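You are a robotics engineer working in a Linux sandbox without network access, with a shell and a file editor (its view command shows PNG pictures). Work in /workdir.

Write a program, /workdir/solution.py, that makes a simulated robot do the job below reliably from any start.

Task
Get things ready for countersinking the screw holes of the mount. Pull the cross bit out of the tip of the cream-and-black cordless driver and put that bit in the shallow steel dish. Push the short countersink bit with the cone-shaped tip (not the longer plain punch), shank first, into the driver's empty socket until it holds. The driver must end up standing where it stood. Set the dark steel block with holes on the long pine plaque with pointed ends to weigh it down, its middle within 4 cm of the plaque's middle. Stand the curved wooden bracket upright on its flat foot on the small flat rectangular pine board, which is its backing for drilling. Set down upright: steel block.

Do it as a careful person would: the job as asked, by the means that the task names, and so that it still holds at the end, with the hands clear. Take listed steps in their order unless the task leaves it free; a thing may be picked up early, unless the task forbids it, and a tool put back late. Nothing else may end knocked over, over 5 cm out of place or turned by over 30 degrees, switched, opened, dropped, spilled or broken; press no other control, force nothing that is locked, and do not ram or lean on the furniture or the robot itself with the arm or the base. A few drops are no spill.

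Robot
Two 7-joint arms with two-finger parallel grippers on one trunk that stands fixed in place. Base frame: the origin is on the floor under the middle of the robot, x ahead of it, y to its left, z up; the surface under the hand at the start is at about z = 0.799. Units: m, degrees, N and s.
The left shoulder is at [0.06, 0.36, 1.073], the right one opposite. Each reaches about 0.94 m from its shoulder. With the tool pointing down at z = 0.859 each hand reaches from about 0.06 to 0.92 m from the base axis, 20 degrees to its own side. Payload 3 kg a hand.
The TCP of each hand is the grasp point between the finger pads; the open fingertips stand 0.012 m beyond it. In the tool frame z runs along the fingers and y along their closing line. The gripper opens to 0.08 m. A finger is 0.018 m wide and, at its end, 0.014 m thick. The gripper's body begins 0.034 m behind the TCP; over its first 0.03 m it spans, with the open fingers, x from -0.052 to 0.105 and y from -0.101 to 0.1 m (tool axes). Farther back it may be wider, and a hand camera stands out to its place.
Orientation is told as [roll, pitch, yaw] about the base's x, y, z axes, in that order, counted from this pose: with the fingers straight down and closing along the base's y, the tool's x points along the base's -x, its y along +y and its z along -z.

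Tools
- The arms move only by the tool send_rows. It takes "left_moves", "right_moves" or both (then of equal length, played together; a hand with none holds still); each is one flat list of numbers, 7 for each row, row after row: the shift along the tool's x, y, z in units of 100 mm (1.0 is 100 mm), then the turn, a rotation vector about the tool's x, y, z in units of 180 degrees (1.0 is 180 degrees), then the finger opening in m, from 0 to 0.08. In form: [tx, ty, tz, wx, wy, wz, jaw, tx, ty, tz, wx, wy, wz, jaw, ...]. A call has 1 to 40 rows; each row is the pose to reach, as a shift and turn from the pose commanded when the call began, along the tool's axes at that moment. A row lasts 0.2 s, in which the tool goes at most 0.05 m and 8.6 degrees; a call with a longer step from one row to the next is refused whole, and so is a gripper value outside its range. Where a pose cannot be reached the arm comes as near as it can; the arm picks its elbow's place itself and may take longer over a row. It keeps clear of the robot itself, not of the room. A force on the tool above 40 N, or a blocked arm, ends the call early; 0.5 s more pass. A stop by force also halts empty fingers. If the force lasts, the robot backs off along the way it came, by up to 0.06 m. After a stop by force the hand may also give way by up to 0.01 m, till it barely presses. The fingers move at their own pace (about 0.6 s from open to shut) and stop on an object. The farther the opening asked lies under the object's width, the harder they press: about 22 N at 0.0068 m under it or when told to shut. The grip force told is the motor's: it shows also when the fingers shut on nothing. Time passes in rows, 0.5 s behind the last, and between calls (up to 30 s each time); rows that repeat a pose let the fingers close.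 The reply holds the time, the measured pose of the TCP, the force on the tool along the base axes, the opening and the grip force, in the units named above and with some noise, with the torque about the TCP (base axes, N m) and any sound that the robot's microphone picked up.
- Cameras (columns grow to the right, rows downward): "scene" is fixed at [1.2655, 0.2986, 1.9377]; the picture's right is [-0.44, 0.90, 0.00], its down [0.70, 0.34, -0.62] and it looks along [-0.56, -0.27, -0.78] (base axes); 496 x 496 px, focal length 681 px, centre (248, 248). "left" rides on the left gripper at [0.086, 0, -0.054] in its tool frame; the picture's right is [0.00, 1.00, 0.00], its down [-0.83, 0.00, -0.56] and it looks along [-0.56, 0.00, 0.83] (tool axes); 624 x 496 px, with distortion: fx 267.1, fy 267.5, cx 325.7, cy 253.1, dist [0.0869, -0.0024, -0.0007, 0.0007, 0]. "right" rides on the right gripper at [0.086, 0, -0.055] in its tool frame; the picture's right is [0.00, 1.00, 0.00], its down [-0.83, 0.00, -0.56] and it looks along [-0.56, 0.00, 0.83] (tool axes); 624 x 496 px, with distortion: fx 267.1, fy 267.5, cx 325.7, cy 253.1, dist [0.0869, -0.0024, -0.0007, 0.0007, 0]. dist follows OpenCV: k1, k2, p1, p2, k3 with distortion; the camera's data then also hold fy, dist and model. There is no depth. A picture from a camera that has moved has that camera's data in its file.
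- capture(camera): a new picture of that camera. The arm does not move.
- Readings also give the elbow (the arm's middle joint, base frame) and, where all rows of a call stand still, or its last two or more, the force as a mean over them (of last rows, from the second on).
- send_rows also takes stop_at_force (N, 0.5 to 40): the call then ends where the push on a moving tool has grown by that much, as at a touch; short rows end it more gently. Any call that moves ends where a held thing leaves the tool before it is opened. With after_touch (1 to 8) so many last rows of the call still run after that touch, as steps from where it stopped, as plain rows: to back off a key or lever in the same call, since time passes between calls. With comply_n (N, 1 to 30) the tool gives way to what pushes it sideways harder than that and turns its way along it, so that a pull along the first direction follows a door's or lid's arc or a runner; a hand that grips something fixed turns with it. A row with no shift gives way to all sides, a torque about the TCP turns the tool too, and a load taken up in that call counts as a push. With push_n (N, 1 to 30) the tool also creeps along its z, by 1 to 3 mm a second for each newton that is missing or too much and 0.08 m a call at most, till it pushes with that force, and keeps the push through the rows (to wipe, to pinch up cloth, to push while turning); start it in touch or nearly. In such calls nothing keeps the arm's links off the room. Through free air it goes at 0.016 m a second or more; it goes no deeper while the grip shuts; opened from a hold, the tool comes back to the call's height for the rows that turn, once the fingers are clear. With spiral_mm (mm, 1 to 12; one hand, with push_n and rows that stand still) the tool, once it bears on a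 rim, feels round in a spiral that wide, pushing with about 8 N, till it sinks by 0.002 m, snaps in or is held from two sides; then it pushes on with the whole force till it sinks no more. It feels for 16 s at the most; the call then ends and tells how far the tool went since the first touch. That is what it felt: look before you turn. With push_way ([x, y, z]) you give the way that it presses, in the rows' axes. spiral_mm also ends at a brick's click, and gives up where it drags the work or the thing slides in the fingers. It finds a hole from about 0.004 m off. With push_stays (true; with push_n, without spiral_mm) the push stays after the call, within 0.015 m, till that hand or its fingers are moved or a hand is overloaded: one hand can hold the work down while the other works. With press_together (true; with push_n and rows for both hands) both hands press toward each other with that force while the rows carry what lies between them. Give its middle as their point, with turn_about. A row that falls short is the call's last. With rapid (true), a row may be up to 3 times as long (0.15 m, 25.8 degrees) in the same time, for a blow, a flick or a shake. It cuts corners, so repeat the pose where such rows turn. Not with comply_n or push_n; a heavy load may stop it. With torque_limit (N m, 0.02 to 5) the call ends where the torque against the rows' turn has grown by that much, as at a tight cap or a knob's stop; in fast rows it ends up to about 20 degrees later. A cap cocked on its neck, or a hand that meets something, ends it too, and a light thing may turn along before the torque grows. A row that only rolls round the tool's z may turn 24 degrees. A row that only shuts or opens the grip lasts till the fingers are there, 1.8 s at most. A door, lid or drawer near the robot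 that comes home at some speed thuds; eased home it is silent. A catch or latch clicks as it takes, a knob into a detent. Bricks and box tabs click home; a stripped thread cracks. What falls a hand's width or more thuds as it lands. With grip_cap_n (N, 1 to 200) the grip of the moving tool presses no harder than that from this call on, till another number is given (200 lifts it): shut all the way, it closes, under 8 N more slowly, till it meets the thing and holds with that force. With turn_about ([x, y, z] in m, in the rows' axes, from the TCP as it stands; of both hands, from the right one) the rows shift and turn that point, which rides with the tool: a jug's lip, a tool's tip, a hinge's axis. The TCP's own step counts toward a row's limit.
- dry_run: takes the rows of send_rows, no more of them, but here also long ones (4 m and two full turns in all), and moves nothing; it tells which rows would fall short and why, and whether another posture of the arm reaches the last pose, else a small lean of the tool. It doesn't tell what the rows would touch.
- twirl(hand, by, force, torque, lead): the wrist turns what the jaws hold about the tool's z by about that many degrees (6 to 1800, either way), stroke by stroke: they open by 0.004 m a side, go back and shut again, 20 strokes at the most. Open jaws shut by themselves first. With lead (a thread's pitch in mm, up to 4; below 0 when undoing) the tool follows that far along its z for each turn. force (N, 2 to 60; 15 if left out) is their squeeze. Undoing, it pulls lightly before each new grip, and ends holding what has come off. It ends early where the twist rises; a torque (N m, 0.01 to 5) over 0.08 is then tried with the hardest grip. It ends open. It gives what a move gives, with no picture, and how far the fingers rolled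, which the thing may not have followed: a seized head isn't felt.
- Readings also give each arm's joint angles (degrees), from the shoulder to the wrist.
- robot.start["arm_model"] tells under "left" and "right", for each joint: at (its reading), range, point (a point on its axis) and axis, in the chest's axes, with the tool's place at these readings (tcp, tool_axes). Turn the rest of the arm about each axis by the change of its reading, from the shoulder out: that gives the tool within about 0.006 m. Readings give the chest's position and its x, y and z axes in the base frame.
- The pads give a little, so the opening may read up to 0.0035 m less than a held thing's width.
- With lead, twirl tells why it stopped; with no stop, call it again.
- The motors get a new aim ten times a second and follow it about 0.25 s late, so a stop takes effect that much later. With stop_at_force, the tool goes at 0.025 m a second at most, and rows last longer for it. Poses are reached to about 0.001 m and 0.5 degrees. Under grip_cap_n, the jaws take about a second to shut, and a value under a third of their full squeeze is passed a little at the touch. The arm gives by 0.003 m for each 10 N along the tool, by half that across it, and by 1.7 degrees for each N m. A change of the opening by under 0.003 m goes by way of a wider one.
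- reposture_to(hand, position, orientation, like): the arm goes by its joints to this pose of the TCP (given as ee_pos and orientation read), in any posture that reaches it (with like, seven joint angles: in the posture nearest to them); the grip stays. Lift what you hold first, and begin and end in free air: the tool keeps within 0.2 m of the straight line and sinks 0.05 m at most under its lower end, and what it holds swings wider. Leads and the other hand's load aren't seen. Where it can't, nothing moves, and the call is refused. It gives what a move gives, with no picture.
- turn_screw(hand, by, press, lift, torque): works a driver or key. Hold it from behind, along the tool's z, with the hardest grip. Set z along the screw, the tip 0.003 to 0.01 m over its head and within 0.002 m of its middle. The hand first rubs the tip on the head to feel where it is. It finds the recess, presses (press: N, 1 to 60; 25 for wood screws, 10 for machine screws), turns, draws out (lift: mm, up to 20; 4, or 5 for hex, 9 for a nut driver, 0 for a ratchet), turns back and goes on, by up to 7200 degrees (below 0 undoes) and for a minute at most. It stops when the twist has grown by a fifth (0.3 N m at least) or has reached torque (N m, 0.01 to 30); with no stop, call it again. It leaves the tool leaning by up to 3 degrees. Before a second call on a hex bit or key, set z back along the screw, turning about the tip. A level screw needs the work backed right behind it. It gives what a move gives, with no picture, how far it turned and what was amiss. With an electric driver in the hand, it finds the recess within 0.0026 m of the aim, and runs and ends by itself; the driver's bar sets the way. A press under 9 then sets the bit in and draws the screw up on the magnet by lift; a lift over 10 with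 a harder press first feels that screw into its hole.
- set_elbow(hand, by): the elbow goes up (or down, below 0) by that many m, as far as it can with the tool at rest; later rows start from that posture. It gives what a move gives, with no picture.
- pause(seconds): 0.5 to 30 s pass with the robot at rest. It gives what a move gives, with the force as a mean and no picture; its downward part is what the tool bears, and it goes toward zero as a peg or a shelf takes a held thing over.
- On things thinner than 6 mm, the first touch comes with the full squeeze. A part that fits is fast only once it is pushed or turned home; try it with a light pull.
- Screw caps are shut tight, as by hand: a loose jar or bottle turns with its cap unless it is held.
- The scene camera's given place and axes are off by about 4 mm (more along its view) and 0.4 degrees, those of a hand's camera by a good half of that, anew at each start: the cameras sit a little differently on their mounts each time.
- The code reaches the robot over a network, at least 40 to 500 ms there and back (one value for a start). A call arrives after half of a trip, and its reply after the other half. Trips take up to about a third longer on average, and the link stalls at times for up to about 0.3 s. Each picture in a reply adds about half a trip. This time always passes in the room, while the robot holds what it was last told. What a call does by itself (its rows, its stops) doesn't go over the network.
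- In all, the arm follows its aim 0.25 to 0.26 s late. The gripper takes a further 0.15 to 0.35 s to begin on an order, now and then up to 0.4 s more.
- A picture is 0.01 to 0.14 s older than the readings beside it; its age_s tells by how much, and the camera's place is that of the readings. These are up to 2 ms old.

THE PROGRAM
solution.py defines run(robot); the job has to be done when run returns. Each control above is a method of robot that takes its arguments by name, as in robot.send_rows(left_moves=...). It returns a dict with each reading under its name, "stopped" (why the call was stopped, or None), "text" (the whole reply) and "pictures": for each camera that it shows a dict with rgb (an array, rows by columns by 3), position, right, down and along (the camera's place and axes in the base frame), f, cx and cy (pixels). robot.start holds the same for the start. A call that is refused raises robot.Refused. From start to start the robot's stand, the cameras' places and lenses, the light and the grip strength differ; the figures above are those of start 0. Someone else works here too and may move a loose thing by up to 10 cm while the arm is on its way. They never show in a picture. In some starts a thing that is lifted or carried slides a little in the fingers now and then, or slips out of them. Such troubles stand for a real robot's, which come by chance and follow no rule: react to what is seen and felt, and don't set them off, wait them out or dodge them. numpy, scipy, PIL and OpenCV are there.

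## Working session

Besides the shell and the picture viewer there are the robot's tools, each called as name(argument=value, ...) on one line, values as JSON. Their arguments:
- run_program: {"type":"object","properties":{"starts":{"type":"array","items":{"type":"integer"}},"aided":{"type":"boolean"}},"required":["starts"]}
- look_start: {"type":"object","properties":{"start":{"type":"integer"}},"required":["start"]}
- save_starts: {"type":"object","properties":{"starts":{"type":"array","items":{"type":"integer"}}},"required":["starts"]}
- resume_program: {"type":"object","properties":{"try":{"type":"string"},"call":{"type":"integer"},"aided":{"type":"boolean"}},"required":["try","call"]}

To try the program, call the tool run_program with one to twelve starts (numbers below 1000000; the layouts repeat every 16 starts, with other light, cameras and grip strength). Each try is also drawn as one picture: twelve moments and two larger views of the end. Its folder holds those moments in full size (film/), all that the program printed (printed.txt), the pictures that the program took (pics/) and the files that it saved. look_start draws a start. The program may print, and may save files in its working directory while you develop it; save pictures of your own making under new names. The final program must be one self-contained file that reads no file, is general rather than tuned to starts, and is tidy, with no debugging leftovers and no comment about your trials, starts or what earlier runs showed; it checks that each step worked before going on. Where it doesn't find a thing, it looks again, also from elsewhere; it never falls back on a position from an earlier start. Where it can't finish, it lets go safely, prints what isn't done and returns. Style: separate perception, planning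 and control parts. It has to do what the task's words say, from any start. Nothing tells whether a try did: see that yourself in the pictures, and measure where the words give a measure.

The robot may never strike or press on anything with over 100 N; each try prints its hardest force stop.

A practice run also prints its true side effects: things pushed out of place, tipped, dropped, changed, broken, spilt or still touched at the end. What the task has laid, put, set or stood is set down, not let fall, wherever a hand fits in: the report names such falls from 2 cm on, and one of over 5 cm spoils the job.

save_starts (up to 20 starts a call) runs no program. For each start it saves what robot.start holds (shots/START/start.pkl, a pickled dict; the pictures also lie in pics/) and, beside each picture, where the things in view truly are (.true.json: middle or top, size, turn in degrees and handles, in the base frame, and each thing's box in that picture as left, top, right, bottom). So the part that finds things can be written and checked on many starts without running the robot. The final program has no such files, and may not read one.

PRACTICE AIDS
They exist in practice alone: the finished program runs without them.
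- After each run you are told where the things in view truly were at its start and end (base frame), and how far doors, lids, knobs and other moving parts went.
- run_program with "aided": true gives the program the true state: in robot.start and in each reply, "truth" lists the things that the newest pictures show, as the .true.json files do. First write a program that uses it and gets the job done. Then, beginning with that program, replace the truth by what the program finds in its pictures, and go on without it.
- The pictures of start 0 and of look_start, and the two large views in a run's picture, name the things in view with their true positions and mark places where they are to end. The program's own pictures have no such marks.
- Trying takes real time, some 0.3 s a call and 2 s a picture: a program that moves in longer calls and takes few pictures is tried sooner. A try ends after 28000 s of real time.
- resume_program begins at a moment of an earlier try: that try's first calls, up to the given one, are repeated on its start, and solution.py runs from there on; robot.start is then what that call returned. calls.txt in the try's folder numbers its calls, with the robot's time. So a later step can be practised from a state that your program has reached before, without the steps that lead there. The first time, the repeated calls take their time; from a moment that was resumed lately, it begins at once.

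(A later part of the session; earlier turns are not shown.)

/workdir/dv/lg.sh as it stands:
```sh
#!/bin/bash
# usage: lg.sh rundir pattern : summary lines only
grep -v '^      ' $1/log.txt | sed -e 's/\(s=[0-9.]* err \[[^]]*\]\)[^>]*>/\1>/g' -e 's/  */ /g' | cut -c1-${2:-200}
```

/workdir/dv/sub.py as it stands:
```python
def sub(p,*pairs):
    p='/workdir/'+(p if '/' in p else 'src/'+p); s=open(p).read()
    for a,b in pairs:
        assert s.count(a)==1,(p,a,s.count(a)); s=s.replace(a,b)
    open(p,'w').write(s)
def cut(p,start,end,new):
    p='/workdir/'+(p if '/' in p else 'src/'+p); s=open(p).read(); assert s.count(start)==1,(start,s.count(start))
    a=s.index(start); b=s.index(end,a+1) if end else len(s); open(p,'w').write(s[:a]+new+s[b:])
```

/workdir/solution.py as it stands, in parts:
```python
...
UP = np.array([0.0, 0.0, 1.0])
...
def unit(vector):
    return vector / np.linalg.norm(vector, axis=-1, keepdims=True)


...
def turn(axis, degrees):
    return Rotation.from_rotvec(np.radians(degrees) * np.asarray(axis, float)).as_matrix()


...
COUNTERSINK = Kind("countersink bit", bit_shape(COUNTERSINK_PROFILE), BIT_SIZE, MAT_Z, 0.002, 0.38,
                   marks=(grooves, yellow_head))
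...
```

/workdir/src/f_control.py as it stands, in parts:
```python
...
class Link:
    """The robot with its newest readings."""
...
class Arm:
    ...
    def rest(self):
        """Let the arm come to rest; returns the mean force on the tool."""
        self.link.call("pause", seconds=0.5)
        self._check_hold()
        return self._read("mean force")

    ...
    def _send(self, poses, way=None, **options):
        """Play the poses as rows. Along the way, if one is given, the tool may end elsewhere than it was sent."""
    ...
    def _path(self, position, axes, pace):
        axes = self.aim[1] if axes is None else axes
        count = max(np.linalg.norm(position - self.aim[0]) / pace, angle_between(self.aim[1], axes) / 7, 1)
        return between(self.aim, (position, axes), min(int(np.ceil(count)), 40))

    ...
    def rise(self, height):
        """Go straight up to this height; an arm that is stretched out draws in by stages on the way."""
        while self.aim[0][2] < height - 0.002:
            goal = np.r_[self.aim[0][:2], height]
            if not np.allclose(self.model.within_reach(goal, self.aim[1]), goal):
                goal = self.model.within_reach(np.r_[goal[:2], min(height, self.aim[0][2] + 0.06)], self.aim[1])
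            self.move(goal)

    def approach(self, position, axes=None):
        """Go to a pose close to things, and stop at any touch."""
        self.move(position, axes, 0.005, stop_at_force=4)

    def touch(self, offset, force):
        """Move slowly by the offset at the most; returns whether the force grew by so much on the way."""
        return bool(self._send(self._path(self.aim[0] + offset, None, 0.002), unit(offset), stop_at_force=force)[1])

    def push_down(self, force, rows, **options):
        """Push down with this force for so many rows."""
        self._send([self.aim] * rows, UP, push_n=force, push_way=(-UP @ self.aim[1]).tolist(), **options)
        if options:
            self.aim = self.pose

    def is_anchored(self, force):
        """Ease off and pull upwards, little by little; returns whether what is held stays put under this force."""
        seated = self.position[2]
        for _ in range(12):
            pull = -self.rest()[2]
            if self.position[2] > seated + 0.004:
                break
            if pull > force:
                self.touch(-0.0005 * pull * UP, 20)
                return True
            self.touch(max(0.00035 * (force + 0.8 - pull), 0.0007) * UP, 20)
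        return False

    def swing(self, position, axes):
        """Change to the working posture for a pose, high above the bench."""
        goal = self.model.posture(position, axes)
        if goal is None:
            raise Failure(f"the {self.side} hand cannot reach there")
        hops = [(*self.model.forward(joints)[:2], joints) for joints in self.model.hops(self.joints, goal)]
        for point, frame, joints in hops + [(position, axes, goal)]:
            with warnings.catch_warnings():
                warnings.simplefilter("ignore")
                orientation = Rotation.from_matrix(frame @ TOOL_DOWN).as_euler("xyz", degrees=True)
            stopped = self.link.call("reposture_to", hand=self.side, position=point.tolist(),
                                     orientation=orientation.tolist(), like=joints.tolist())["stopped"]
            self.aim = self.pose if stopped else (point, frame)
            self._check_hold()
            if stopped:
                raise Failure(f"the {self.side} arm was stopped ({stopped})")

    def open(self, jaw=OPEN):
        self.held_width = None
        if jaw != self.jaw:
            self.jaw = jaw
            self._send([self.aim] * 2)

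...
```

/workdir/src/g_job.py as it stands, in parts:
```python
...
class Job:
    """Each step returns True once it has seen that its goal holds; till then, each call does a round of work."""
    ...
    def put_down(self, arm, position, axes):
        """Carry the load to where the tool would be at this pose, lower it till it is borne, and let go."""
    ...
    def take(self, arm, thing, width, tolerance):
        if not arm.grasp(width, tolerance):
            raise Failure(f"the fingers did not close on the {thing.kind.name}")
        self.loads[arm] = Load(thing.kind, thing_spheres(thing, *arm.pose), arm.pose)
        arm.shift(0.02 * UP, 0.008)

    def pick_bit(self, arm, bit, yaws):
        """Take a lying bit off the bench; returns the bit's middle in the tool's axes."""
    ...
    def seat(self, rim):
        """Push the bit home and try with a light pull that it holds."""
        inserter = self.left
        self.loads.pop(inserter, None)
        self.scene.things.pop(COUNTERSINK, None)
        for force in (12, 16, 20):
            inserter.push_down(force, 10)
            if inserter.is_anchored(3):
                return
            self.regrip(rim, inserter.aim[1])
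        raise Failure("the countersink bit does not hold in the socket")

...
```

```bash
cd /workdir && cat > dv/slips.py <<'EOF'
import re,sys,glob,numpy as np
for d in sorted(glob.glob('/workdir/runs/'+sys.argv[1])):
    try: L=open(d+'/log.txt').read().split('\n')
    except: continue
    o=[]
    for i,l in enumerate(L):
        if '> put_down' in l:
            z=float(re.search(r'\[\s*\S+\s+\S+\s+(\S+)\s*\] R',l)[1])
            for m in L[i:i+8]:
                if "'stop_at_force': 2.5" in m:
                    o.append('%+.1f'%(1000*(float(re.search(r', ([\d.]+)\]',m)[1])-z))); break
    mv=[]
    for l in L:
        m=re.search(r'recognise  (.*?) \[V.*\] \[\s*(\S+)\s+(\S+)\s+\S+\s*\].*-> (None|<.*? \[\s*(\S+)\s+(\S+))',l)
        if m:
            if m[4]=='None': mv.append(m[1]+':None')
            elif np.hypot(float(m[2])-float(m[5]),float(m[3])-float(m[6]))>0.012: mv.append(m[1]+':%.0f'%(1000*np.hypot(float(m[2])-float(m[5]),float(m[3])-float(m[6]))))
    h=[re.search(r'heard: ([^\']*)',l)[1] for l in L if 'heard' in l]
    print(d[14:],o,mv,h)
EOF
python3 dv/slips.py '02*' | cut -c1-200
```

```text
020_start16 ['+1.3', '+0.1', '+0.3'] [] ['pop', 'snap']
020_start18 ['+1.1', '+1.3', '+2.5'] [] ['pop', 'snap']
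020_start19 ['+1.2', '-0.2', '+0.6'] ['countersink bit:None', 'countersink bit:None', 'countersink bit:None', 'countersink bit:None', 'countersink bit:None'] ['pop', 'snap']
020_start28 ['+1.2', '+2.9', '+0.7', '+0.8'] [] ['pop', 'snap']
020_start37 ['+1.2', '-0.6', '+0.7'] [] ['pop', 'snap']
020_start42 ['+1.3', '+0.0', '+0.6'] [] ['pop', 'snap']
021_start101 ['+1.3', '-0.3', '+1.5'] [] ['pop', 'snap']
021_start202 ['+1.1', '-0.1', '+0.7'] ['countersink bit:None', 'countersink bit:None', 'countersink bit:None', 'countersink bit:None', 'countersink bit:None', 'countersink bit:None'] ['pop', 'snap', '
021_start303 ['+1.4', '+1.2', '+1.1'] [] ['pop', 'snap']
021_start404 [] [] []
021_start505 ['+1.0', '+0.1', '+0.9'] [] ['pop', 'snap']
021_start606 ['+1.2', '+0.2', '+0.7'] [] ['pop', 'snap']
021_start707 ['+1.3', '+0.6', '+1.2'] ['countersink bit:None', 'countersink bit:None', 'countersink bit:None', 'countersink bit:None', 'countersink bit:None', 'countersink bit:None', 'countersink bit:
021_start808 ['+1.1', '+2.2', '+0.0', '+0.5'] [] ['pop', 'snap']
022_start1001 ['+1.3', '-0.2', '+1.0'] [] ['pop', 'snap']
022_start1102 ['+1.3', '-0.2', '+0.9'] [] ['pop', 'snap']
022_start1203 ['+1.3', '+0.0', '+0.8'] [] ['pop', 'snap']
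022_start1304 ['+1.1', '+0.2', '+1.0'] [] ['pop', 'snap']
022_start1405 ['+1.3', '+0.3', '+0.6'] [] ['pop', 'snap']
022_start1506 ['+1.1', '-0.1', '+0.9'] [] ['pop', 'snap']
022_start1607 ['+1.1', '+0.6', '+0.7'] [] ['pop', 'snap']
022_start1708 ['+2.2', '-0.1', '+1.2'] [] ['pop', 'snap', 'pop', 'snap', 'pop', 'snap', 'pop', 'snap', 'pop', 'snap']
```

```bash
cd /workdir && cat > /tmp/e4.py <<'EOF'
exec(open('/workdir/dv/sub.py').read())
cut('f_control.py','    def touch(self','    def push_down','''    def touch(self, offset, force, pace=0.002):
        """Move slowly by the offset at the most; returns whether the force changed by so much on the way."""
        return bool(self._send(self._path(self.aim[0] + offset, None, pace), unit(offset), stop_at_force=force)[1])

''')
cut('f_control.py','    def is_anchored','    def swing','''    def is_anchored(self, force):
        """Ease off and pull upwards very slowly; returns whether what is held resists with this force."""
        push = max(self.rest()[2], 0)
        return self.touch((0.003 + 0.0004 * push) * UP, push + force, pace=0.0003)

''')
sub('g_job.py',('''            if inserter.is_anchored(3):
                return
''','''            if inserter.is_anchored(2):
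                inserter.touch(-0.005 * UP, 4)
                return
'''),('''"""Push the bit home and try with a light pull that it holds."""''','''"""Push the bit home, try with a light pull that it holds, and press it down once more."""'''))
EOF
python3 /tmp/e4.py
cat > dv/faults.py <<'EOF'


# ---------------------------------------------------------------- fault injection (development only)
import os as _os, json as _json, re as _re
_F = dict(job=None, todo={}, count={})
_init = Job.__init__
def _i(self, robot):
    _init(self, robot); _F['job'] = self
    table = _json.load(open('/workdir/dv/faults.json'))
    m = _re.search(r'start(\d+)', _os.getcwd())
    if m: key = m[1]
    else:
        key = next(k for k in table if not _os.path.exists(f'/tmp/claim_{k}') and not _os.system(f'mkdir /tmp/claim_{k} 2>/dev/null'))
    _F['todo'] = dict(table.get(key, {})); print('FAULTS', _os.getcwd(), _F['todo'])
Job.__init__ = _i
_call2 = Link.call
def _c2(self, name, **k):
    job = _F['job']
    for arm, load in (job.loads.items() if job and name == 'send_rows' else ()):
        f, key = _F['todo'].get('drop ' + load.kind.name), arm.side + '_moves'
        if f and key in k and arm.held_width:
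            n = _F['count'][load.kind] = _F['count'].get(load.kind, 0) + 1
            if n == f[0]:
                del _F['todo']['drop ' + load.kind.name]
                rows = np.reshape(k[key], (-1, 7)).copy(); rows[int(f[1] * len(rows)):, 6] = arm.opening + 0.006
                print('INJECT drop', load.kind.name, arm.position, len(rows))
                _call2(self, name, **{**k, key: rows.ravel().tolist()})
                _call2(self, 'pause', seconds=0.5)
                return _call2(self, name, **{key: [0.0] * 14})
    return _call2(self, name, **k)
Link.call = _c2
_reach = Job.reach_over
def _r(self, arm, thing, grip, yaws, jaw):
    f = _F['todo'].pop('move ' + thing.kind.name, None)
    if f:
        print('INJECT move', thing.kind.name, f); old = thing; back = arm.aim
        if thing.kind is COUNTERSINK:
            self.pick_bit(arm, thing, yaws)
        else:
            t, p, a = _reach(self, arm, thing, grip, yaws, jaw); arm.approach(p, a); self.take(arm, t, thing.kind.size[1], 0.004)
        p, a = self.loads[arm].home
        self.put_down(arm, p + np.array(f[:3]), turn(UP, f[3]) @ a)
        arm.rise(1.0); self.scene.things[thing.kind] = old; print('INJECTED')
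    return _reach(self, arm, thing, grip, yaws, jaw)
Job.reach_over = _r
_take = Job.take
def _t(self, arm, thing, *a):
    _take(self, arm, thing, *a)
_locate = Job.locate
def _l(self, kind, arm):
    f = _F['todo'].pop('before ' + kind.name, None)
    if f:
        t = self.scene.things[kind]; t.place = t.place + np.r_[f[:2], 0]; t.yaw += f[2]; print('INJECT before', kind.name, f)
    t = _locate(self, kind, arm)
    f = _F['todo'].pop('after ' + kind.name, None)
    if f:
        t.place = t.place + np.r_[f[:2], 0]; t.yaw += f[2]; print('INJECT after', kind.name, f)
    return t
Job.locate = _l
EOF
cat > build.sh <<'EOF'
#!/bin/bash
cd /workdir; cat src/[a-z]_*.py > solution.py; [ -n "$1" ] && cat dv/tail.py >> solution.py; [ "$1" = faults ] && cat dv/faults.py >> solution.py; python3 -c "import solution" && wc -l solution.py
EOF
cat > dv/faults.json <<'EOF'
{"50": {"drop cross bit": [2, 0.3], "drop steel block": [3, 0.3]},
 "51": {"drop countersink bit": [1, 0.6], "drop wooden bracket": [3, 0.4]},
 "52": {"drop countersink bit": [3, 0.3], "after pine board": [0.03, 0.08, 20]},
 "53": {"move countersink bit": [0.09, -0.03, 0, 70], "move steel block": [0.02, 0.095, 0, 40], "after steel dish": [-0.07, 0.05, 0]},
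 "54": {"move wooden bracket": [0.07, -0.07, 0, -60], "after pine plaque": [0.0, 0.09, 0], "before steel dish": [0.05, -0.08, 0]},
 "55": {"drop wooden bracket": [1, 0.6], "drop steel block": [1, 0.6], "drop cross bit": [5, 0.3]}}
EOF
rm -rf /tmp/claim_*; ./build.sh faults; grep -A12 "> take\|> reach_over  left <wooden" runs/022_start1001/log.txt | sed -e 's/ q\[[^]]*\]//' -e 's/  */ /g' | cut -c1-110 | tail -9; awk '/> pick_bit/{f=1} /shank_in_hand/{f=0} f' runs/022_start1001/log.txt | sed -e 's/ q\[[^]]*\]//' -e 's/  */ /g' | cut -c1-110 | sed -n 8,20p
```

```text
1508 solution.py
 251 pause L[0.7513, 0.2211, 0.9187] [-0.21, 0.12, 0.12] R[0.4008, -0.4592, 1.1798] [0.01, -0.25, 0.1] 
[252 451.2] recognise wooden bracket [V252_left] [0.7316 0.2176 0.802 ] 0.06 -> <wooden bracket [0.7317 0.2175
 253 send l [0.7361, 0.219, 0.8985] [0.0, -0.1, 10.7] F[-1.4, 0.3, 0.3] o=0.045 
 254 send l [0.7363, 0.2187, 0.8605] [0.0, -0.1, 10.6] F[-0.5, -0.5, 0.8] o=0.045 {'stop_at_force': 4} 
 255 send l [0.7363, 0.2187, 0.8605] [0.0, -0.1, 10.7] F[0.4, 0.1, 0.3] o=0.0186 
 256 send l [0.7371, 0.2183, 0.8801] [0.0, -0.1, 10.7] F[0.1, -0.1, -0.4] o=0.0186 
 257 send l [0.737, 0.2189, 0.9043] [0.0, 0.0, 10.6] F[0.4, 0.4, -0.3] o=0.0186 
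 258 send l [0.4492, 0.1808, 0.9042] [0.1, 0.2, 90.2] F[-0.1, -0.3, 0.2] o=0.0186 
 259 pause L[0.4495, 0.1807, 0.9041] [-0.44, 0.13, -0.24] R[0.4008, -0.4592, 1.1797] [-0.08, -0.23, -0.02] 
 119 send l [0.7198, 0.0627, 0.8349] [0.0, -0.1, -70.3] F[0.1, 1.0, -0.3] o=0.0237 
 120 send l [0.7203, 0.0632, 0.8207] [0.0, -0.1, -70.4] F[0.7, -0.3, -0.2] o=0.0237 {'stop_at_force': 4} 
 121 send l [0.7204, 0.0629, 0.8143] [0.0, 0.0, -70.4] F[-0.9, -0.2, 0.0] o=0.0237 {'stop_at_force': 2} stoppe
 122 send l [0.7204, 0.0629, 0.8143] [0.0, 0.0, -70.4] F[0.3, -0.8, 0.4] o=0.0062 
 123 send l [0.7207, 0.064, 0.8343] [0.0, 0.0, -70.4] F[-0.1, 0.5, 0.4] o=0.0062 
[123 226.6] > insert [ 0.7012 -0.1709 1.0142] [-0.0315 0. 0.0088] [-90, -70, -110, -80]
 124 send l [0.7215, 0.0645, 1.1501] [-0.1, 0.0, -70.3] F[-0.1, 0.1, 1.0] o=0.0062 
 125 repo l [0.7149, 0.0049, 1.1504] [-33.0, -8.1, -27.3] F[0.3, -0.3, -0.6] o=0.0062 
 126 repo l [0.7083, -0.0535, 1.1505] [-61.8, 30.7, 3.1] F[0.0, 0.2, -0.1] o=0.0062 
 127 repo l [0.7015, -0.1123, 1.1503] [-78.4, 89.9, 11.6] F[-0.5, 0.3, -0.1] o=0.0062 
 128 send l [0.7005, -0.1123, 1.1051] [-90.2, 89.8, -0.3] F[0.5, 0.2, 0.7] o=0.0062 
 129 send l [0.7018, -0.1617, 1.0853] [-74.6, 89.8, 15.4] F[-0.1, 0.9, 0.6] o=0.0062 
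 130 send l [0.684, -0.1556, 1.0556] [-67.8, 89.8, 22.1] F[0.4, -0.3, -0.8] o=0.0062 {'stop_at_force': 4} 
```

```bash
cd /workdir && wc -l solution.py && grep -n "def is_anchored" -A5 solution.py && grep -n "is_anchored(2)" -B3 -A4 solution.py && cat dv/faults.json && ls runs | tail -3; ls -d /tmp/claim_* 2>/dev/null
```

```text
1508 solution.py
931:    def is_anchored(self, force):
932-        """Ease off and pull upwards very slowly; returns whether what is held resists with this force."""
933-        push = max(self.rest()[2], 0)
934-        return self.touch((0.003 + 0.0004 * push) * UP, push + force, pace=0.0003)
935-
936-    def swing(self, position, axes):
1341-        self.scene.things.pop(COUNTERSINK, None)
1342-        for force in (12, 16, 20):
1343-            inserter.push_down(force, 10)
1344:            if inserter.is_anchored(2):
1345-                inserter.touch(-0.005 * UP, 4)
1346-                return
1347-            self.regrip(rim, inserter.aim[1])
1348-        raise Failure("the countersink bit does not hold in the socket")
{"50": {"drop cross bit": [2, 0.3], "drop steel block": [3, 0.3]},
 "51": {"drop countersink bit": [1, 0.6], "drop wooden bracket": [3, 0.4]},
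 "52": {"drop countersink bit": [3, 0.3], "after pine board": [0.03, 0.08, 20]},
 "53": {"move countersink bit": [0.09, -0.03, 0, 70], "move steel block": [0.02, 0.095, 0, 40], "after steel dish": [-0.07, 0.05, 0]},
 "54": {"move wooden bracket": [0.07, -0.07, 0, -60], "after pine plaque": [0.0, 0.09, 0], "before steel dish": [0.05, -0.08, 0]},
 "55": {"drop wooden bracket": [1, 0.6], "drop steel block": [1, 0.6], "drop cross bit": [5, 0.3]}}
022_start1506
022_start1607
022_start1708
```

run_program(starts=[50,51,52,53,54,55], aided=true)

```text
start 50: the program ran to its end; ended at 1226 s after 837 calls; force stops 0; side effects: none; picture: runs/023_start50/film.png
truly, at the start (base frame, m): driver socket middle [0.65, -0.17, 1.0], turned to 0.0 degrees (shut 0.0, open 360.0); steel dish top [0.62, -0.33, 0.801], turned -90.0 degrees; countersink bit middle [0.672, 0.058, 0.805], turned 101.0 degrees; steel setup block middle [0.602, 0.218, 0.827], turned -55.0 degrees; pine plaque middle [0.538, 0.049, 0.811], turned -90.0 degrees; wooden bracket middle [0.683, 0.217, 0.838], turned 11.0 degrees; pine blank middle [0.4, 0.15, 0.812], turned -90.0 degrees; cross bit middle [0.65, -0.17, 1.021], turned -90.0 degrees; driver forward button middle [0.65, -0.193, 0.954], slid to -0.0 (shut 0.0, open 0.003); driver reverse button middle [0.65, -0.193, 0.934], slid to -0.0 (shut 0.0, open 0.003); cordless driver middle [0.65, -0.17, 0.894], turned -90.0 degrees; steel dish middle [0.62, -0.33, 0.807], turned -90.0 degrees; blue screwdriver middle [0.414, -0.282, 0.815], turned 26.0 degrees; centre punch middle [0.458, -0.072, 0.806], turned 42.0 degrees; cutting mat middle [0.566, 0.057, 0.8], turned -90.0 degrees
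truly, at the end (base frame, m): driver socket middle [0.65, -0.17, 1.0], turned to -0.0 degrees (shut 0.0, open 360.0); steel dish top [0.62, -0.332, 0.801], turned -89.0 degrees; countersink bit middle [0.618, -0.331, 0.806], turned 179.0 degrees; steel setup block middle [0.54, 0.049, 0.846], turned -59.0 degrees; pine plaque middle [0.538, 0.049, 0.811], turned -90.0 degrees; wooden bracket middle [0.4, 0.15, 0.857], turned 90.0 degrees; pine blank middle [0.4, 0.15, 0.812], turned -90.0 degrees; wax sponge middle [0.42, -0.59, 0.813]; sanding block middle [0.55, -0.48, 0.814], turned -20.0 degrees; blue screwdriver middle [0.414, -0.282, 0.815], turned 26.0 degrees; driver forward button middle [0.65, -0.193, 0.954], slid to -0.0 (shut 0.0, open 0.003); driver reverse button middle [0.65, -0.193, 0.934], slid to -0.0 (shut 0.0, open 0.003)
truly, parts that move: driver socket turns from 0 (shut) to 360 (open) degrees: 0 at the start, 0 to 0 on the way, -0 at the end; driver forward button slides from 0 (shut) to 3 (open) mm: -0 at the start, -0 to -0 on the way, -0 at the end; driver reverse button slides from 0 (shut) to 3 (open) mm: -0 at the start, -0 to -0 on the way, -0 at the end; screw case catch turns from 0 (shut) to 80 (open) degrees: -0 at the start, -0 to -0 on the way, -0 at the end; screw case lid turns from 0 (shut) to 115 (open) degrees: -0 at the start, -0 to -0 on the way, -0 at the end; lamp shade turns from -20 (shut) to 50 (open) degrees: 0 at the start, 0 to 0 on the way, 0 at the end
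1x the right hand lost what it held.; 3x the countersink bit is nowhere to be seen.; 3x the countersink bit is no longer where it was.; 1x the left hand lost what it held.; 1x push the countersink bit into the socket.

start 51: the program ran to its end; ended at 1061 s after 655 calls; force stops 0; side effects: none; picture: runs/023_start51/film.png
truly, at the start (base frame, m): driver socket middle [0.7, -0.17, 1.0], turned to 0.0 degrees (shut 0.0, open 360.0); steel dish top [0.67, -0.33, 0.801], turned -90.0 degrees; countersink bit middle [0.722, 0.058, 0.805], turned 101.0 degrees; steel setup block middle [0.652, 0.218, 0.827], turned -55.0 degrees; pine plaque middle [0.588, 0.049, 0.811], turned -90.0 degrees; wooden bracket middle [0.733, 0.217, 0.838], turned 11.0 degrees; pine blank middle [0.45, 0.15, 0.812], turned -90.0 degrees; cross bit middle [0.7, -0.17, 1.021], turned -90.0 degrees; driver forward button middle [0.7, -0.193, 0.954], slid to -0.0 (shut 0.0, open 0.003); driver reverse button middle [0.7, -0.193, 0.934], slid to -0.0 (shut 0.0, open 0.003); cordless driver middle [0.7, -0.17, 0.894], turned -90.0 degrees; steel dish middle [0.67, -0.33, 0.807], turned -90.0 degrees; blue screwdriver middle [0.464, -0.282, 0.815], turned 26.0 degrees; sanding block middle [0.6, -0.48, 0.814], turned -20.0 degrees; paste wax tin lid middle [0.74, -0.51, 0.83], turned -90.0 degrees; centre punch middle [0.508, -0.072, 0.806], turned 42.0 degrees
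truly, at the end (base frame, m): driver socket middle [0.698, -0.172, 1.0], turned to 31.0 degrees (shut 0.0, open 360.0); steel dish top [0.67, -0.33, 0.801], turned -90.0 degrees; countersink bit middle [0.698, -0.172, 1.02], turned 120.0 degrees; steel setup block middle [0.588, 0.049, 0.846], turned -55.0 degrees; pine plaque middle [0.588, 0.049, 0.811], turned -90.0 degrees; wooden bracket middle [0.449, 0.151, 0.857], turned 90.0 degrees; pine blank middle [0.45, 0.15, 0.812], turned -90.0 degrees; wax sponge middle [0.47, -0.59, 0.813]; ruler middle [0.415, 0.61, 0.8], turned -88.0 degrees; sanding block middle [0.6, -0.48, 0.814], turned -20.0 degrees; blue screwdriver middle [0.464, -0.282, 0.815], turned 26.0 degrees
truly, parts that move: driver socket turns from 0 (shut) to 360 (open) degrees: 0 at the start, -0.4 to 31.4 on the way, 31 at the end; driver forward button slides from 0 (shut) to 3 (open) mm: -0 at the start, -0 to -0 on the way, -0 at the end; driver reverse button slides from 0 (shut) to 3 (open) mm: -0 at the start, -0 to -0 on the way, -0 at the end; hilt button slides from 0 (shut) to 2 (open) mm: -0 at the start, -0 to -0 on the way, -0 at the end; screw case catch turns from 0 (shut) to 80 (open) degrees: -0 at the start, -0 to -0 on the way, -0 at the end; screw case lid turns from 0 (shut) to 115 (open) degrees: -0 at the start, -0 to -0 on the way, -0 at the end; lamp shade turns from -20 (shut) to 50 (open) degrees: 0 at the start, 0 to 0 on the way, 0 at the end
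2x the left hand lost what it held.; 5x the countersink bit does not hold in the socket.; 1x push the countersink bit into the socket.

start 52: the program ran to its end; ended at 1025 s after 579 calls; force stops 0; side effects: none; picture: runs/023_start52/film.png
truly, at the start (base frame, m): driver socket middle [0.65, -0.12, 1.0], turned to 0.0 degrees (shut 0.0, open 360.0); steel dish top [0.62, -0.28, 0.801], turned -90.0 degrees; countersink bit middle [0.672, 0.108, 0.805], turned 101.0 degrees; steel setup block middle [0.602, 0.268, 0.827], turned -55.0 degrees; pine plaque middle [0.538, 0.099, 0.811], turned -90.0 degrees; wooden bracket middle [0.683, 0.267, 0.838], turned 11.0 degrees; pine blank middle [0.4, 0.2, 0.812], turned -90.0 degrees; cross bit middle [0.65, -0.12, 1.021], turned -90.0 degrees; driver forward button middle [0.65, -0.143, 0.954], slid to -0.0 (shut 0.0, open 0.003); driver reverse button middle [0.65, -0.143, 0.934], slid to -0.0 (shut 0.0, open 0.003); cordless driver middle [0.65, -0.12, 0.894], turned -90.0 degrees; steel dish middle [0.62, -0.28, 0.807], turned -90.0 degrees; blue screwdriver middle [0.414, -0.232, 0.815], turned 26.0 degrees; sanding block middle [0.55, -0.43, 0.814], turned -20.0 degrees; paste wax tin lid middle [0.69, -0.46, 0.83], turned -90.0 degrees; paste wax tin middle [0.69, -0.46, 0.816], turned -90.0 degrees
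truly, at the end (base frame, m): driver socket middle [0.65, -0.12, 1.0], turned to -0.2 degrees (shut 0.0, open 360.0); steel dish top [0.62, -0.28, 0.801], turned -90.0 degrees; countersink bit middle [0.651, -0.069, 0.826], turned 96.0 degrees; steel setup block middle [0.538, 0.1, 0.846], turned -55.0 degrees; pine plaque middle [0.538, 0.099, 0.811], turned -90.0 degrees; wooden bracket middle [0.401, 0.201, 0.857], turned 90.0 degrees; pine blank middle [0.4, 0.2, 0.812], turned -90.0 degrees; wax sponge middle [0.42, -0.54, 0.813]; sanding block middle [0.55, -0.43, 0.814], turned -20.0 degrees
truly, parts that move: driver socket turns from 0 (shut) to 360 (open) degrees: 0 at the start, -0.2 to 0 on the way, -0.2 at the end; driver forward button slides from 0 (shut) to 3 (open) mm: -0 at the start, -0 to -0 on the way, -0 at the end; driver reverse button slides from 0 (shut) to 3 (open) mm: -0 at the start, -0 to -0 on the way, -0 at the end; hilt button slides from 0 (shut) to 2 (open) mm: -0 at the start, -0 to -0 on the way, -0 at the end; screw case catch turns from 0 (shut) to 80 (open) degrees: -0 at the start, -0 to -0 on the way, -0 at the end; screw case lid turns from 0 (shut) to 115 (open) degrees: -0 at the start, -0 to -0 on the way, -0 at the end; lamp shade turns from -20 (shut) to 50 (open) degrees: 0 at the start, 0 to 0 on the way, 0 at the end
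1x the left hand lost what it held.; 5x the left hand has no room to work there.; 1x the pine board is no longer where it was.; 1x push the countersink bit into the socket.

start 53: the program ran to its end; ended at 1339 s after 764 calls; force stops 0; side effects: none; picture: runs/023_start53/film.png
truly, at the start (base frame, m): driver socket middle [0.65, -0.17, 1.0], turned to 0.0 degrees (shut 0.0, open 360.0); steel dish top [0.62, -0.33, 0.801], turned -90.0 degrees; countersink bit middle [0.672, 0.058, 0.805], turned 101.0 degrees; steel setup block middle [0.602, 0.218, 0.827], turned -55.0 degrees; pine plaque middle [0.538, 0.049, 0.811], turned -90.0 degrees; wooden bracket middle [0.683, 0.217, 0.838], turned 11.0 degrees; pine blank middle [0.4, 0.15, 0.812], turned -90.0 degrees; cross bit middle [0.65, -0.17, 1.021], turned -90.0 degrees; driver forward button middle [0.65, -0.193, 0.954], slid to -0.0 (shut 0.0, open 0.003); driver reverse button middle [0.65, -0.193, 0.934], slid to -0.0 (shut 0.0, open 0.003); cordless driver middle [0.65, -0.17, 0.894], turned -90.0 degrees; steel dish middle [0.62, -0.33, 0.807], turned -90.0 degrees; cutting mat middle [0.566, 0.057, 0.8], turned -90.0 degrees; blue screwdriver middle [0.414, -0.282, 0.815], turned 26.0 degrees; centre punch middle [0.458, -0.072, 0.806], turned 42.0 degrees; sanding block middle [0.55, -0.48, 0.814], turned -20.0 degrees
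truly, at the end (base frame, m): driver socket middle [0.648, -0.171, 1.0], turned to 8.6 degrees (shut 0.0, open 360.0); steel dish top [0.62, -0.333, 0.801], turned -90.0 degrees; countersink bit middle [0.648, -0.171, 1.02], turned 0.0 degrees; steel setup block middle [0.538, 0.05, 0.846], turned -15.0 degrees; pine plaque middle [0.538, 0.049, 0.811], turned -90.0 degrees; wooden bracket middle [0.399, 0.151, 0.857], turned 90.0 degrees; pine blank middle [0.4, 0.15, 0.812], turned -90.0 degrees; wax sponge middle [0.42, -0.59, 0.813]; sanding block middle [0.55, -0.48, 0.814], turned -20.0 degrees; blue screwdriver middle [0.414, -0.282, 0.815], turned 26.0 degrees; driver forward button middle [0.648, -0.194, 0.954], slid to -0.0 (shut 0.0, open 0.003); driver reverse button middle [0.648, -0.194, 0.934], slid to -0.0 (shut 0.0, open 0.003)
truly, parts that move: driver socket turns from 0 (shut) to 360 (open) degrees: 0 at the start, 0 to 9.7 on the way, 8.6 at the end; driver forward button slides from 0 (shut) to 3 (open) mm: -0 at the start, -0 to -0 on the way, -0 at the end; driver reverse button slides from 0 (shut) to 3 (open) mm: -0 at the start, -0 to -0 on the way, -0 at the end; hilt button slides from 0 (shut) to 2 (open) mm: -0 at the start, -0 to -0 on the way, -0 at the end; screw case catch turns from 0 (shut) to 80 (open) degrees: -0 at the start, -0 to -0 on the way, -0 at the end; screw case lid turns from 0 (shut) to 115 (open) degrees: -0 at the start, -0 to -0 on the way, -0 at the end; lamp shade turns from -20 (shut) to 50 (open) degrees: 0 at the start, 0 to 0 on the way, 0 at the end
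1x the countersink bit is no longer where it was.; 1x the countersink bit is nowhere to be seen.; 1x the countersink bit does not show in the hand.; 3x the countersink bit does not hold in the socket.; 1x the steel block is no longer where it was.; 1x push the countersink bit into the socket.

start 54: the program ran to its end; ended at 1212 s after 762 calls; force stops 0; side effects: none; picture: runs/023_start54/film.png
truly, at the start (base frame, m): driver socket middle [0.7, -0.17, 1.0], turned to 0.0 degrees (shut 0.0, open 360.0); steel dish top [0.67, -0.33, 0.801], turned -90.0 degrees; countersink bit middle [0.722, 0.058, 0.805], turned 101.0 degrees; steel setup block middle [0.652, 0.218, 0.827], turned -55.0 degrees; pine plaque middle [0.588, 0.049, 0.811], turned -90.0 degrees; wooden bracket middle [0.733, 0.217, 0.838], turned 11.0 degrees; pine blank middle [0.45, 0.15, 0.812], turned -90.0 degrees; cross bit middle [0.7, -0.17, 1.021], turned -90.0 degrees; driver forward button middle [0.7, -0.193, 0.954], slid to -0.0 (shut 0.0, open 0.003); driver reverse button middle [0.7, -0.193, 0.934], slid to -0.0 (shut 0.0, open 0.003); cordless driver middle [0.7, -0.17, 0.894], turned -90.0 degrees; blue screwdriver middle [0.464, -0.282, 0.815], turned 26.0 degrees; centre punch middle [0.508, -0.072, 0.806], turned 42.0 degrees
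truly, at the end (base frame, m): driver socket middle [0.699, -0.171, 1.0], turned to 31.2 degrees (shut 0.0, open 360.0); steel dish top [0.67, -0.333, 0.801], turned -90.0 degrees; countersink bit middle [0.699, -0.171, 1.02], turned 121.0 degrees; steel setup block middle [0.589, 0.049, 0.846], turned -55.0 degrees; pine plaque middle [0.588, 0.049, 0.811], turned -90.0 degrees; wooden bracket middle [0.45, 0.149, 0.857], turned -90.0 degrees; pine blank middle [0.45, 0.15, 0.812], turned -90.0 degrees; wax sponge middle [0.47, -0.59, 0.813]; ruler middle [0.415, 0.61, 0.8], turned -88.0 degrees; sanding block middle [0.6, -0.48, 0.814], turned -20.0 degrees; blue screwdriver middle [0.464, -0.282, 0.815], turned 26.0 degrees
truly, parts that move: driver socket turns from 0 (shut) to 360 (open) degrees: 0 at the start, -0.7 to 32.3 on the way, 31.2 at the end; driver forward button slides from 0 (shut) to 3 (open) mm: -0 at the start, -0 to -0 on the way, -0 at the end; driver reverse button slides from 0 (shut) to 3 (open) mm: -0 at the start, -0 to -0 on the way, -0 at the end; hilt button slides from 0 (shut) to 2 (open) mm: -0 at the start, -0 to -0 on the way, -0 at the end; screw case catch turns from 0 (shut) to 80 (open) degrees: -0 at the start, -0 to -0 on the way, -0 at the end; screw case lid turns from 0 (shut) to 115 (open) degrees: -0 at the start, -0 to -0 on the way, -0 at the end; lamp shade turns from -20 (shut) to 50 (open) degrees: 0 at the start, 0 to 0 on the way, 0 at the end
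6x the countersink bit does not hold in the socket.; 1x the steel block is nowhere to be seen.; 1x the wooden bracket is no longer where it was.; 1x push the countersink bit into the socket.

start 55: the program ran to its end; ended at 1370 s after 671 calls; force stops 0; side effects: none; picture: runs/023_start55/film.png
truly, at the start (base frame, m): driver socket middle [0.65, -0.12, 1.0], turned to 0.0 degrees (shut 0.0, open 360.0); steel dish top [0.62, -0.28, 0.801], turned -90.0 degrees; countersink bit middle [0.672, 0.108, 0.805], turned 101.0 degrees; steel setup block middle [0.602, 0.268, 0.827], turned -55.0 degrees; pine plaque middle [0.538, 0.099, 0.811], turned -90.0 degrees; wooden bracket middle [0.683, 0.267, 0.838], turned 11.0 degrees; pine blank middle [0.4, 0.2, 0.812], turned -90.0 degrees; cross bit middle [0.65, -0.12, 1.021], turned -90.0 degrees; driver forward button middle [0.65, -0.143, 0.954], slid to -0.0 (shut 0.0, open 0.003); driver reverse button middle [0.65, -0.143, 0.934], slid to -0.0 (shut 0.0, open 0.003); cordless driver middle [0.65, -0.12, 0.894], turned -90.0 degrees; steel dish middle [0.62, -0.28, 0.807], turned -90.0 degrees; cutting mat middle [0.566, 0.107, 0.8], turned -90.0 degrees
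truly, at the end (base frame, m): driver socket middle [0.649, -0.121, 1.0], turned to 29.2 degrees (shut 0.0, open 360.0); steel dish top [0.62, -0.28, 0.801], turned -90.0 degrees; countersink bit middle [0.649, -0.121, 1.02], turned 121.0 degrees; steel setup block middle [0.537, 0.102, 0.846], turned -54.0 degrees; pine plaque middle [0.538, 0.099, 0.811], turned -90.0 degrees; wooden bracket middle [0.399, 0.201, 0.857], turned 90.0 degrees; pine blank middle [0.4, 0.2, 0.812], turned -90.0 degrees; wax sponge middle [0.42, -0.54, 0.813]; sanding block middle [0.55, -0.43, 0.814], turned -20.0 degrees
truly, parts that move: driver socket turns from 0 (shut) to 360 (open) degrees: 0 at the start, -0.1 to 30.9 on the way, 29.2 at the end; driver forward button slides from 0 (shut) to 3 (open) mm: -0 at the start, -0 to -0 on the way, -0 at the end; driver reverse button slides from 0 (shut) to 3 (open) mm: -0 at the start, -0 to -0 on the way, -0 at the end; screw case catch turns from 0 (shut) to 80 (open) degrees: -0 at the start, -0 to -0 on the way, -0 at the end; screw case lid turns from 0 (shut) to 115 (open) degrees: -0 at the start, -0 to -0 on the way, -0 at the end; lamp shade turns from -20 (shut) to 50 (open) degrees: 0 at the start, 0 to 0 on the way, 0 at the end
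1x the right hand lost what it held.; 6x the countersink bit does not hold in the socket.; 1x the left hand lost what it held.; 1x push the countersink bit into the socket.
```

```bash
cd /workdir && awk '/> seat/{f=1} /Trouble/{if(f){print; exit}} f' runs/023_start54/log.txt | sed -e 's/ q\[[^]]*\]//' -e 's/  */ /g' -e "s/{'stop_at_force': /{/" -e 's/] \[[-0-9., ]*\] F/] F/' | cut -c1-220 | head -24; for s in 51 53 55; do awk '/> seat/{f=1} /is_anchored/{if(f){print; exit}} f' runs/023_start$s/log.txt | sed -e 's/ q\[[^]]*\]//' -e 's/  */ /g' -e "s/{'stop_at_force': /{/" -e 's/] \[[-0-9., ]*\] F/] F/' | cut -c1-220; done
```

```text
[148 229.4] > seat [ 0.6988 -0.1695 1.0142]
 149 send l [0.6982, -0.1612, 1.0247] F[-0.4, 1.5, 12.2] o=0.0063 {'push_n': 12} 
 150 pause L[0.6982, -0.1612, 1.0248] [0.01, 1.85, 11.86] R[0.6982, -0.1715, 0.9504] [0.62, -0.87, -0.18] 
 151 send l [0.6983, -0.161, 1.0248] F[0.5, 0.1, -3.1] o=0.0063 {np.float64(13.86)} 
[151 238.8] is_anchored left 2 -> False (9.1s)
[151 238.8] > regrip [ 0.6988 -0.1695 1.0142] R
 152 send l [0.6985, -0.1615, 1.0259] F[0.6, -0.1, 0.4] o=0.0301 
 153 send l [0.6986, -0.1613, 1.034] F[-1.1, -0.4, -0.4] o=0.0301 {4} 
 154 send l [0.6986, -0.1613, 1.0339] F[-1.0, -1.0, -1.0] o=0.0062 
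 155 send l [0.6986, -0.1616, 1.0338] F[-0.7, 1.5, 14.5] o=0.0062 {'push_n': 16} 
 156 pause L[0.6986, -0.1616, 1.0338] [-0.27, 1.96, 14.82] R[0.6984, -0.1713, 0.9504] [1.68, -1.05, 0.22] 
 157 send l [0.699, -0.1615, 1.0338] F[-0.9, 0.6, 0.1] o=0.0062 {np.float64(16.82)} 
[157 252.6] is_anchored left 2 -> False (9.3s)
[157 252.6] > regrip [ 0.6988 -0.1695 1.0142] R
 158 send l [0.6989, -0.1614, 1.0348] F[0.9, 0.0, -1.2] o=0.0301 
 159 send l [0.699, -0.1615, 1.0325] F[0.4, 0.3, -0.2] o=0.0301 {4} 
 160 send l [0.6989, -0.1616, 1.0326] F[-0.9, -0.2, 0.3] o=0.0061 
 161 send l [0.6988, -0.162, 1.0324] F[-0.9, 1.5, 20.9] o=0.0061 {'push_n': 20} 
 162 pause L[0.6988, -0.162, 1.0324] [-0.55, 1.95, 20.65] R[0.6984, -0.1715, 0.9503] [1.98, -0.53, 0.02] 
 163 send l [0.6986, -0.1609, 1.0326] F[-0.6, -1.9, -0.6] o=0.0061 {np.float64(22.65)} 
[163 268.3] is_anchored left 2 -> False (11.1s)
[163 268.3] > regrip [ 0.6988 -0.1695 1.0142] R
 164 send l [0.6986, -0.161, 1.0337] F[0.2, -0.1, -0.4] o=0.0303 
 165 send l [0.6986, -0.161, 1.0336] F[0.8, 0.6, -0.2] o=0.0303 {4} 
[198 306.6] > seat [ 0.6984 -0.1703 1.0142]
 199 send l [0.6987, -0.1613, 1.0244] F[0.2, 1.3, 11.0] o=0.0065 {'push_n': 12} 
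 200 pause L[0.6987, -0.1613, 1.0245] [-0.43, 1.51, 11.58] R[0.698, -0.1722, 0.9502] [1.64, -1.26, 0.07] 
 201 send l [0.6985, -0.1608, 1.0246] F[0.0, -1.5, -4.1] o=0.0065 {np.float64(13.58)} 
[201 315.9] is_anchored left 2 -> False (9.9s)
[436 751.0] > seat [ 0.6488 -0.1701 1.0142]
 437 send l [0.6482, -0.1693, 1.0329] F[0.3, 2.0, 11.2] o=0.0057 {'push_n': 12} 
 438 pause L[0.6482, -0.1693, 1.0325] [-0.56, 2.15, 10.67] R[0.648, -0.1719, 0.9486] [1.55, -2.17, 0.14] 
 439 send l [0.6483, -0.1688, 1.0329] F[-0.3, -1.5, -6.9] o=0.0057 {np.float64(12.67)} 
[439 760.8] is_anchored left 2 -> False (11.4s)
[153 325.3] > seat [ 0.6486 -0.1203 1.0142]
 154 send l [0.649, -0.1114, 1.0257] F[0.0, 1.6, 12.7] o=0.0063 {'push_n': 12} 
 155 pause L[0.649, -0.1115, 1.0257] [0.19, 2.16, 13.24] R[0.6487, -0.1206, 0.9523] [0.54, -0.85, 0.17] 
 156 send l [0.649, -0.111, 1.0286] F[-0.4, -0.7, 0.2] o=0.0064 {np.float64(15.24)} ['heard: pop']
[156 336.3] is_anchored left 2 -> False (9.6s)
```

```bash
cd /workdir && bash dv/lg.sh runs/023_start50 210 | awk '/INJECT drop cross/{f=1} f' | grep -v "sightings [a-z ]* \[V[0-9]*_left, V" | head -36; grep -A4 "INJECT drop" runs/023_start5[0-5]/log.txt | grep -E "INJECT|heard" | sed -e 's/ q\[[^]]*\]//' -e 's/  */ /g' | cut -c10-220
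```

```text
INJECT drop cross bit [ 0.618 -0.2277 1.0634] 3
Trouble while trying to put the cross bit in the dish: the right hand lost what it held.
[56 102.2] > clear_hands 
[61 109.9] > survey 
[69 120.4] > locate steel dish right
[76 131.4] recognise steel dish [V073_right, V076_right] [ 0.6203 -0.3298 0.799 ] -> <steel dish [ 0.6202 -0.3301 0.799 ] 0 s=0.63 err [ 0.2 -0.1]> (0.2s)
[78 132.8] bit_in_dish [V078_right] <steel dish [ 0.6202 -0.3301 0.799 ] 0 s=0.63 err [ 0.2 -0.1]> -> None (0.2s)
[84 139.3] bit_in_dish [V081_right, V084_right] <steel dish [ 0.6202 -0.3301 0.799 ] 0 s=0.63 err [ 0.2 -0.1]> -> None (0.4s)
[84 139.3] > locate cross bit right
[91 148.2] recognise cross bit [V088_right, V091_right] [ 0.6498 -0.1687 0.802 ] -> None (2.3s)
[95 153.9] sightings cross bit [V095_right] -> [<cross bit [0.6717 0.0588 0.802 ] 103 s=0.58 err [ 49.7 279.8]>, <cross bit [0.6722 0.0593 0.802 ] -73 s=0.57 err [ 50.2 280.3]>, <cross bit [ 0.7845 -0.0465 0.80
[102 163.2] recognise cross bit [V099_right, V102_right] [0.6717 0.0588 0.802 ] -> <cross bit [0.6723 0.0576 0.802 ] 107 s=0.63 err [ 50.3 278.6]> (1.3s)
[102 163.2] > pick_bit right <cross bit [0.6723 0.0576 0.802 ] 107 s=0.63 err [ 50.3 278.6]> [180, 0]
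[102 163.2] > reach_over right <cross bit [0.6723 0.0576 0.802 ] 107 s=0.63 err [ 50.3 278.6]> [0.008 0. 0.012] [180, 0] 0.024
[107 171.3] recognise cross bit [V107_right] [0.6723 0.0576 0.802 ] 0.06 -> <cross bit [0.6734 0.0565 0.802 ] 109 s=0.53 err [ 51.4 277.5]> (0.4s)
[117 186.6] recognise steel dish [V117_right] [ 0.6202 -0.3301 0.799 ] -> <steel dish [ 0.6199 -0.33 0.799 ] 0 s=0.76 err [-0.1 0. ]> (0.1s)
[117 186.6] > put_down right [ 0.6112 -0.33 0.814 ] R
[122 194.4] > locate steel dish right
[129 200.6] recognise steel dish [V126_right, V129_right] [ 0.6199 -0.33 0.799 ] -> <steel dish [ 0.6202 -0.3318 0.799 ] 0 s=0.63 err [0.2 0.2]> (0.3s)
[131 202.1] bit_in_dish [V131_right] <steel dish [ 0.6202 -0.3318 0.799 ] 0 s=0.63 err [0.2 0.2]> -> <bit in the dish [ 0.6193 -0.3315 0.8005] -179 s=0.63 err [ -2.7 -110.5]> (0.3s)
[131 202.1] > clear_hands 
[135 209.8] > survey 
[143 221.8] > locate countersink bit left
[147 229.8] sightings countersink bit [V147_left] -> [<countersink bit [ 0.4437 -0.0605 0.802 ] -56 s=0.54 err [-174.3 270.5]>, <countersink bit [ 0.4662 -0.2384 0.802 ] -0 s=0.44 err [-151.8 92.6]>, <countersi
[154 240.8] recognise countersink bit [V151_left, V154_left] [ 0.4437 -0.0605 0.802 ] -> None (1.6s)
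[160 247.8] recognise countersink bit [V157_left, V160_left] [ 0.4662 -0.2384 0.802 ] -> None (1.9s)
[171 263.0] recognise countersink bit [V168_left, V171_left] [ 0.7795 -0.2224 0.802 ] -> None (1.7s)
[175 270.2] sightings countersink bit [V175_left] -> [<countersink bit [0.3443 0.3359 0.802 ] -90 s=0.51 err [-273.7 666.9]>, <countersink bit [0.3638 0.3563 0.802 ] 3 s=0.44 err [-254.2 687.3]>, <countersink b
[183 281.6] recognise countersink bit [V179_left, V183_left] [0.3443 0.3359 0.802 ] -> None (1.3s)
[189 288.6] recognise countersink bit [V186_left, V189_left] [0.3576 0.1203 0.802 ] -> None (1.5s)
[193 294.8] sightings countersink bit [V193_left] -> [<countersink bit [ 0.444 -0.0587 0.802 ] -56 s=0.60 err [-174. 272.3]>, <countersink bit [ 0.7851 -0.1593 0.802 ] 86 s=0.50 err [167.1 171.7]>, <countersink
[200 305.8] recognise countersink bit [V197_left, V200_left] [ 0.7851 -0.1593 0.802 ] -> None (1.3s)
[204 312.4] sightings countersink bit [V204_left] -> [<countersink bit [ 0.7152 -0.2432 0.802 ] 18 s=0.51 err [97.2 87.8]>, <countersink bit [ 0.7643 -0.2386 0.802 ] -178 s=0.49 err [146.3 92.4]>, <countersink 
[211 322.5] recognise countersink bit [V208_left, V211_left] [ 0.7152 -0.2432 0.802 ] -> None (3.2s)
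[215 330.8] sightings countersink bit [V215_left] -> [<countersink bit [0.7612 0.3554 0.802 ] 174 s=0.48 err [143.2 686.4]>, <countersink bit [0.7043 0.3344 0.802 ] -95 s=0.44 err [ 86.3 665.4]>, <countersink b
[222 338.9] recognise countersink bit [V219_left, V222_left] [0.7612 0.3554 0.802 ] -> None (1.3s)
start50/log.txt:INJECT drop cross bit [ 0.618 -0.2277 1.0634] 3
start50/log.txt- 54 send r [0.6189, -0.2279, 1.1511] [-91.4, 89.8, 148.6] F[-0.4, 0.1, -0.9] o=0.0118 ['heard: thud']
start50/log.txt:INJECT drop steel block [0.6033 0.2183 0.8898] 7
start51/log.txt:INJECT drop countersink bit [0.7206 0.0638 0.8146] 3
start51/log.txt:INJECT drop wooden bracket [0.7349 0.2183 0.9034] 12
start52/log.txt:INJECT drop countersink bit [ 0.6503 -0.0606 1.15 ] 2
start52/log.txt- 129 send l [0.6498, -0.0603, 1.106] [-119.8, 89.8, -29.8] F[0.0, 1.7, -1.1] o=0.0125 ['heard: thud']
start55/log.txt:INJECT drop cross bit [ 0.6115 -0.2812 0.9328] 3
start55/log.txt- 62 send r [0.6118, -0.2821, 0.8329] [0.1, 0.1, 0.0] F[-0.5, 0.4, -0.1] o=0.0118 ['heard: thud']
start55/log.txt:INJECT drop steel block [0.6017 0.2687 0.845 ] 3
start55/log.txt:INJECT drop wooden bracket [0.6875 0.2685 0.8593] 3
```

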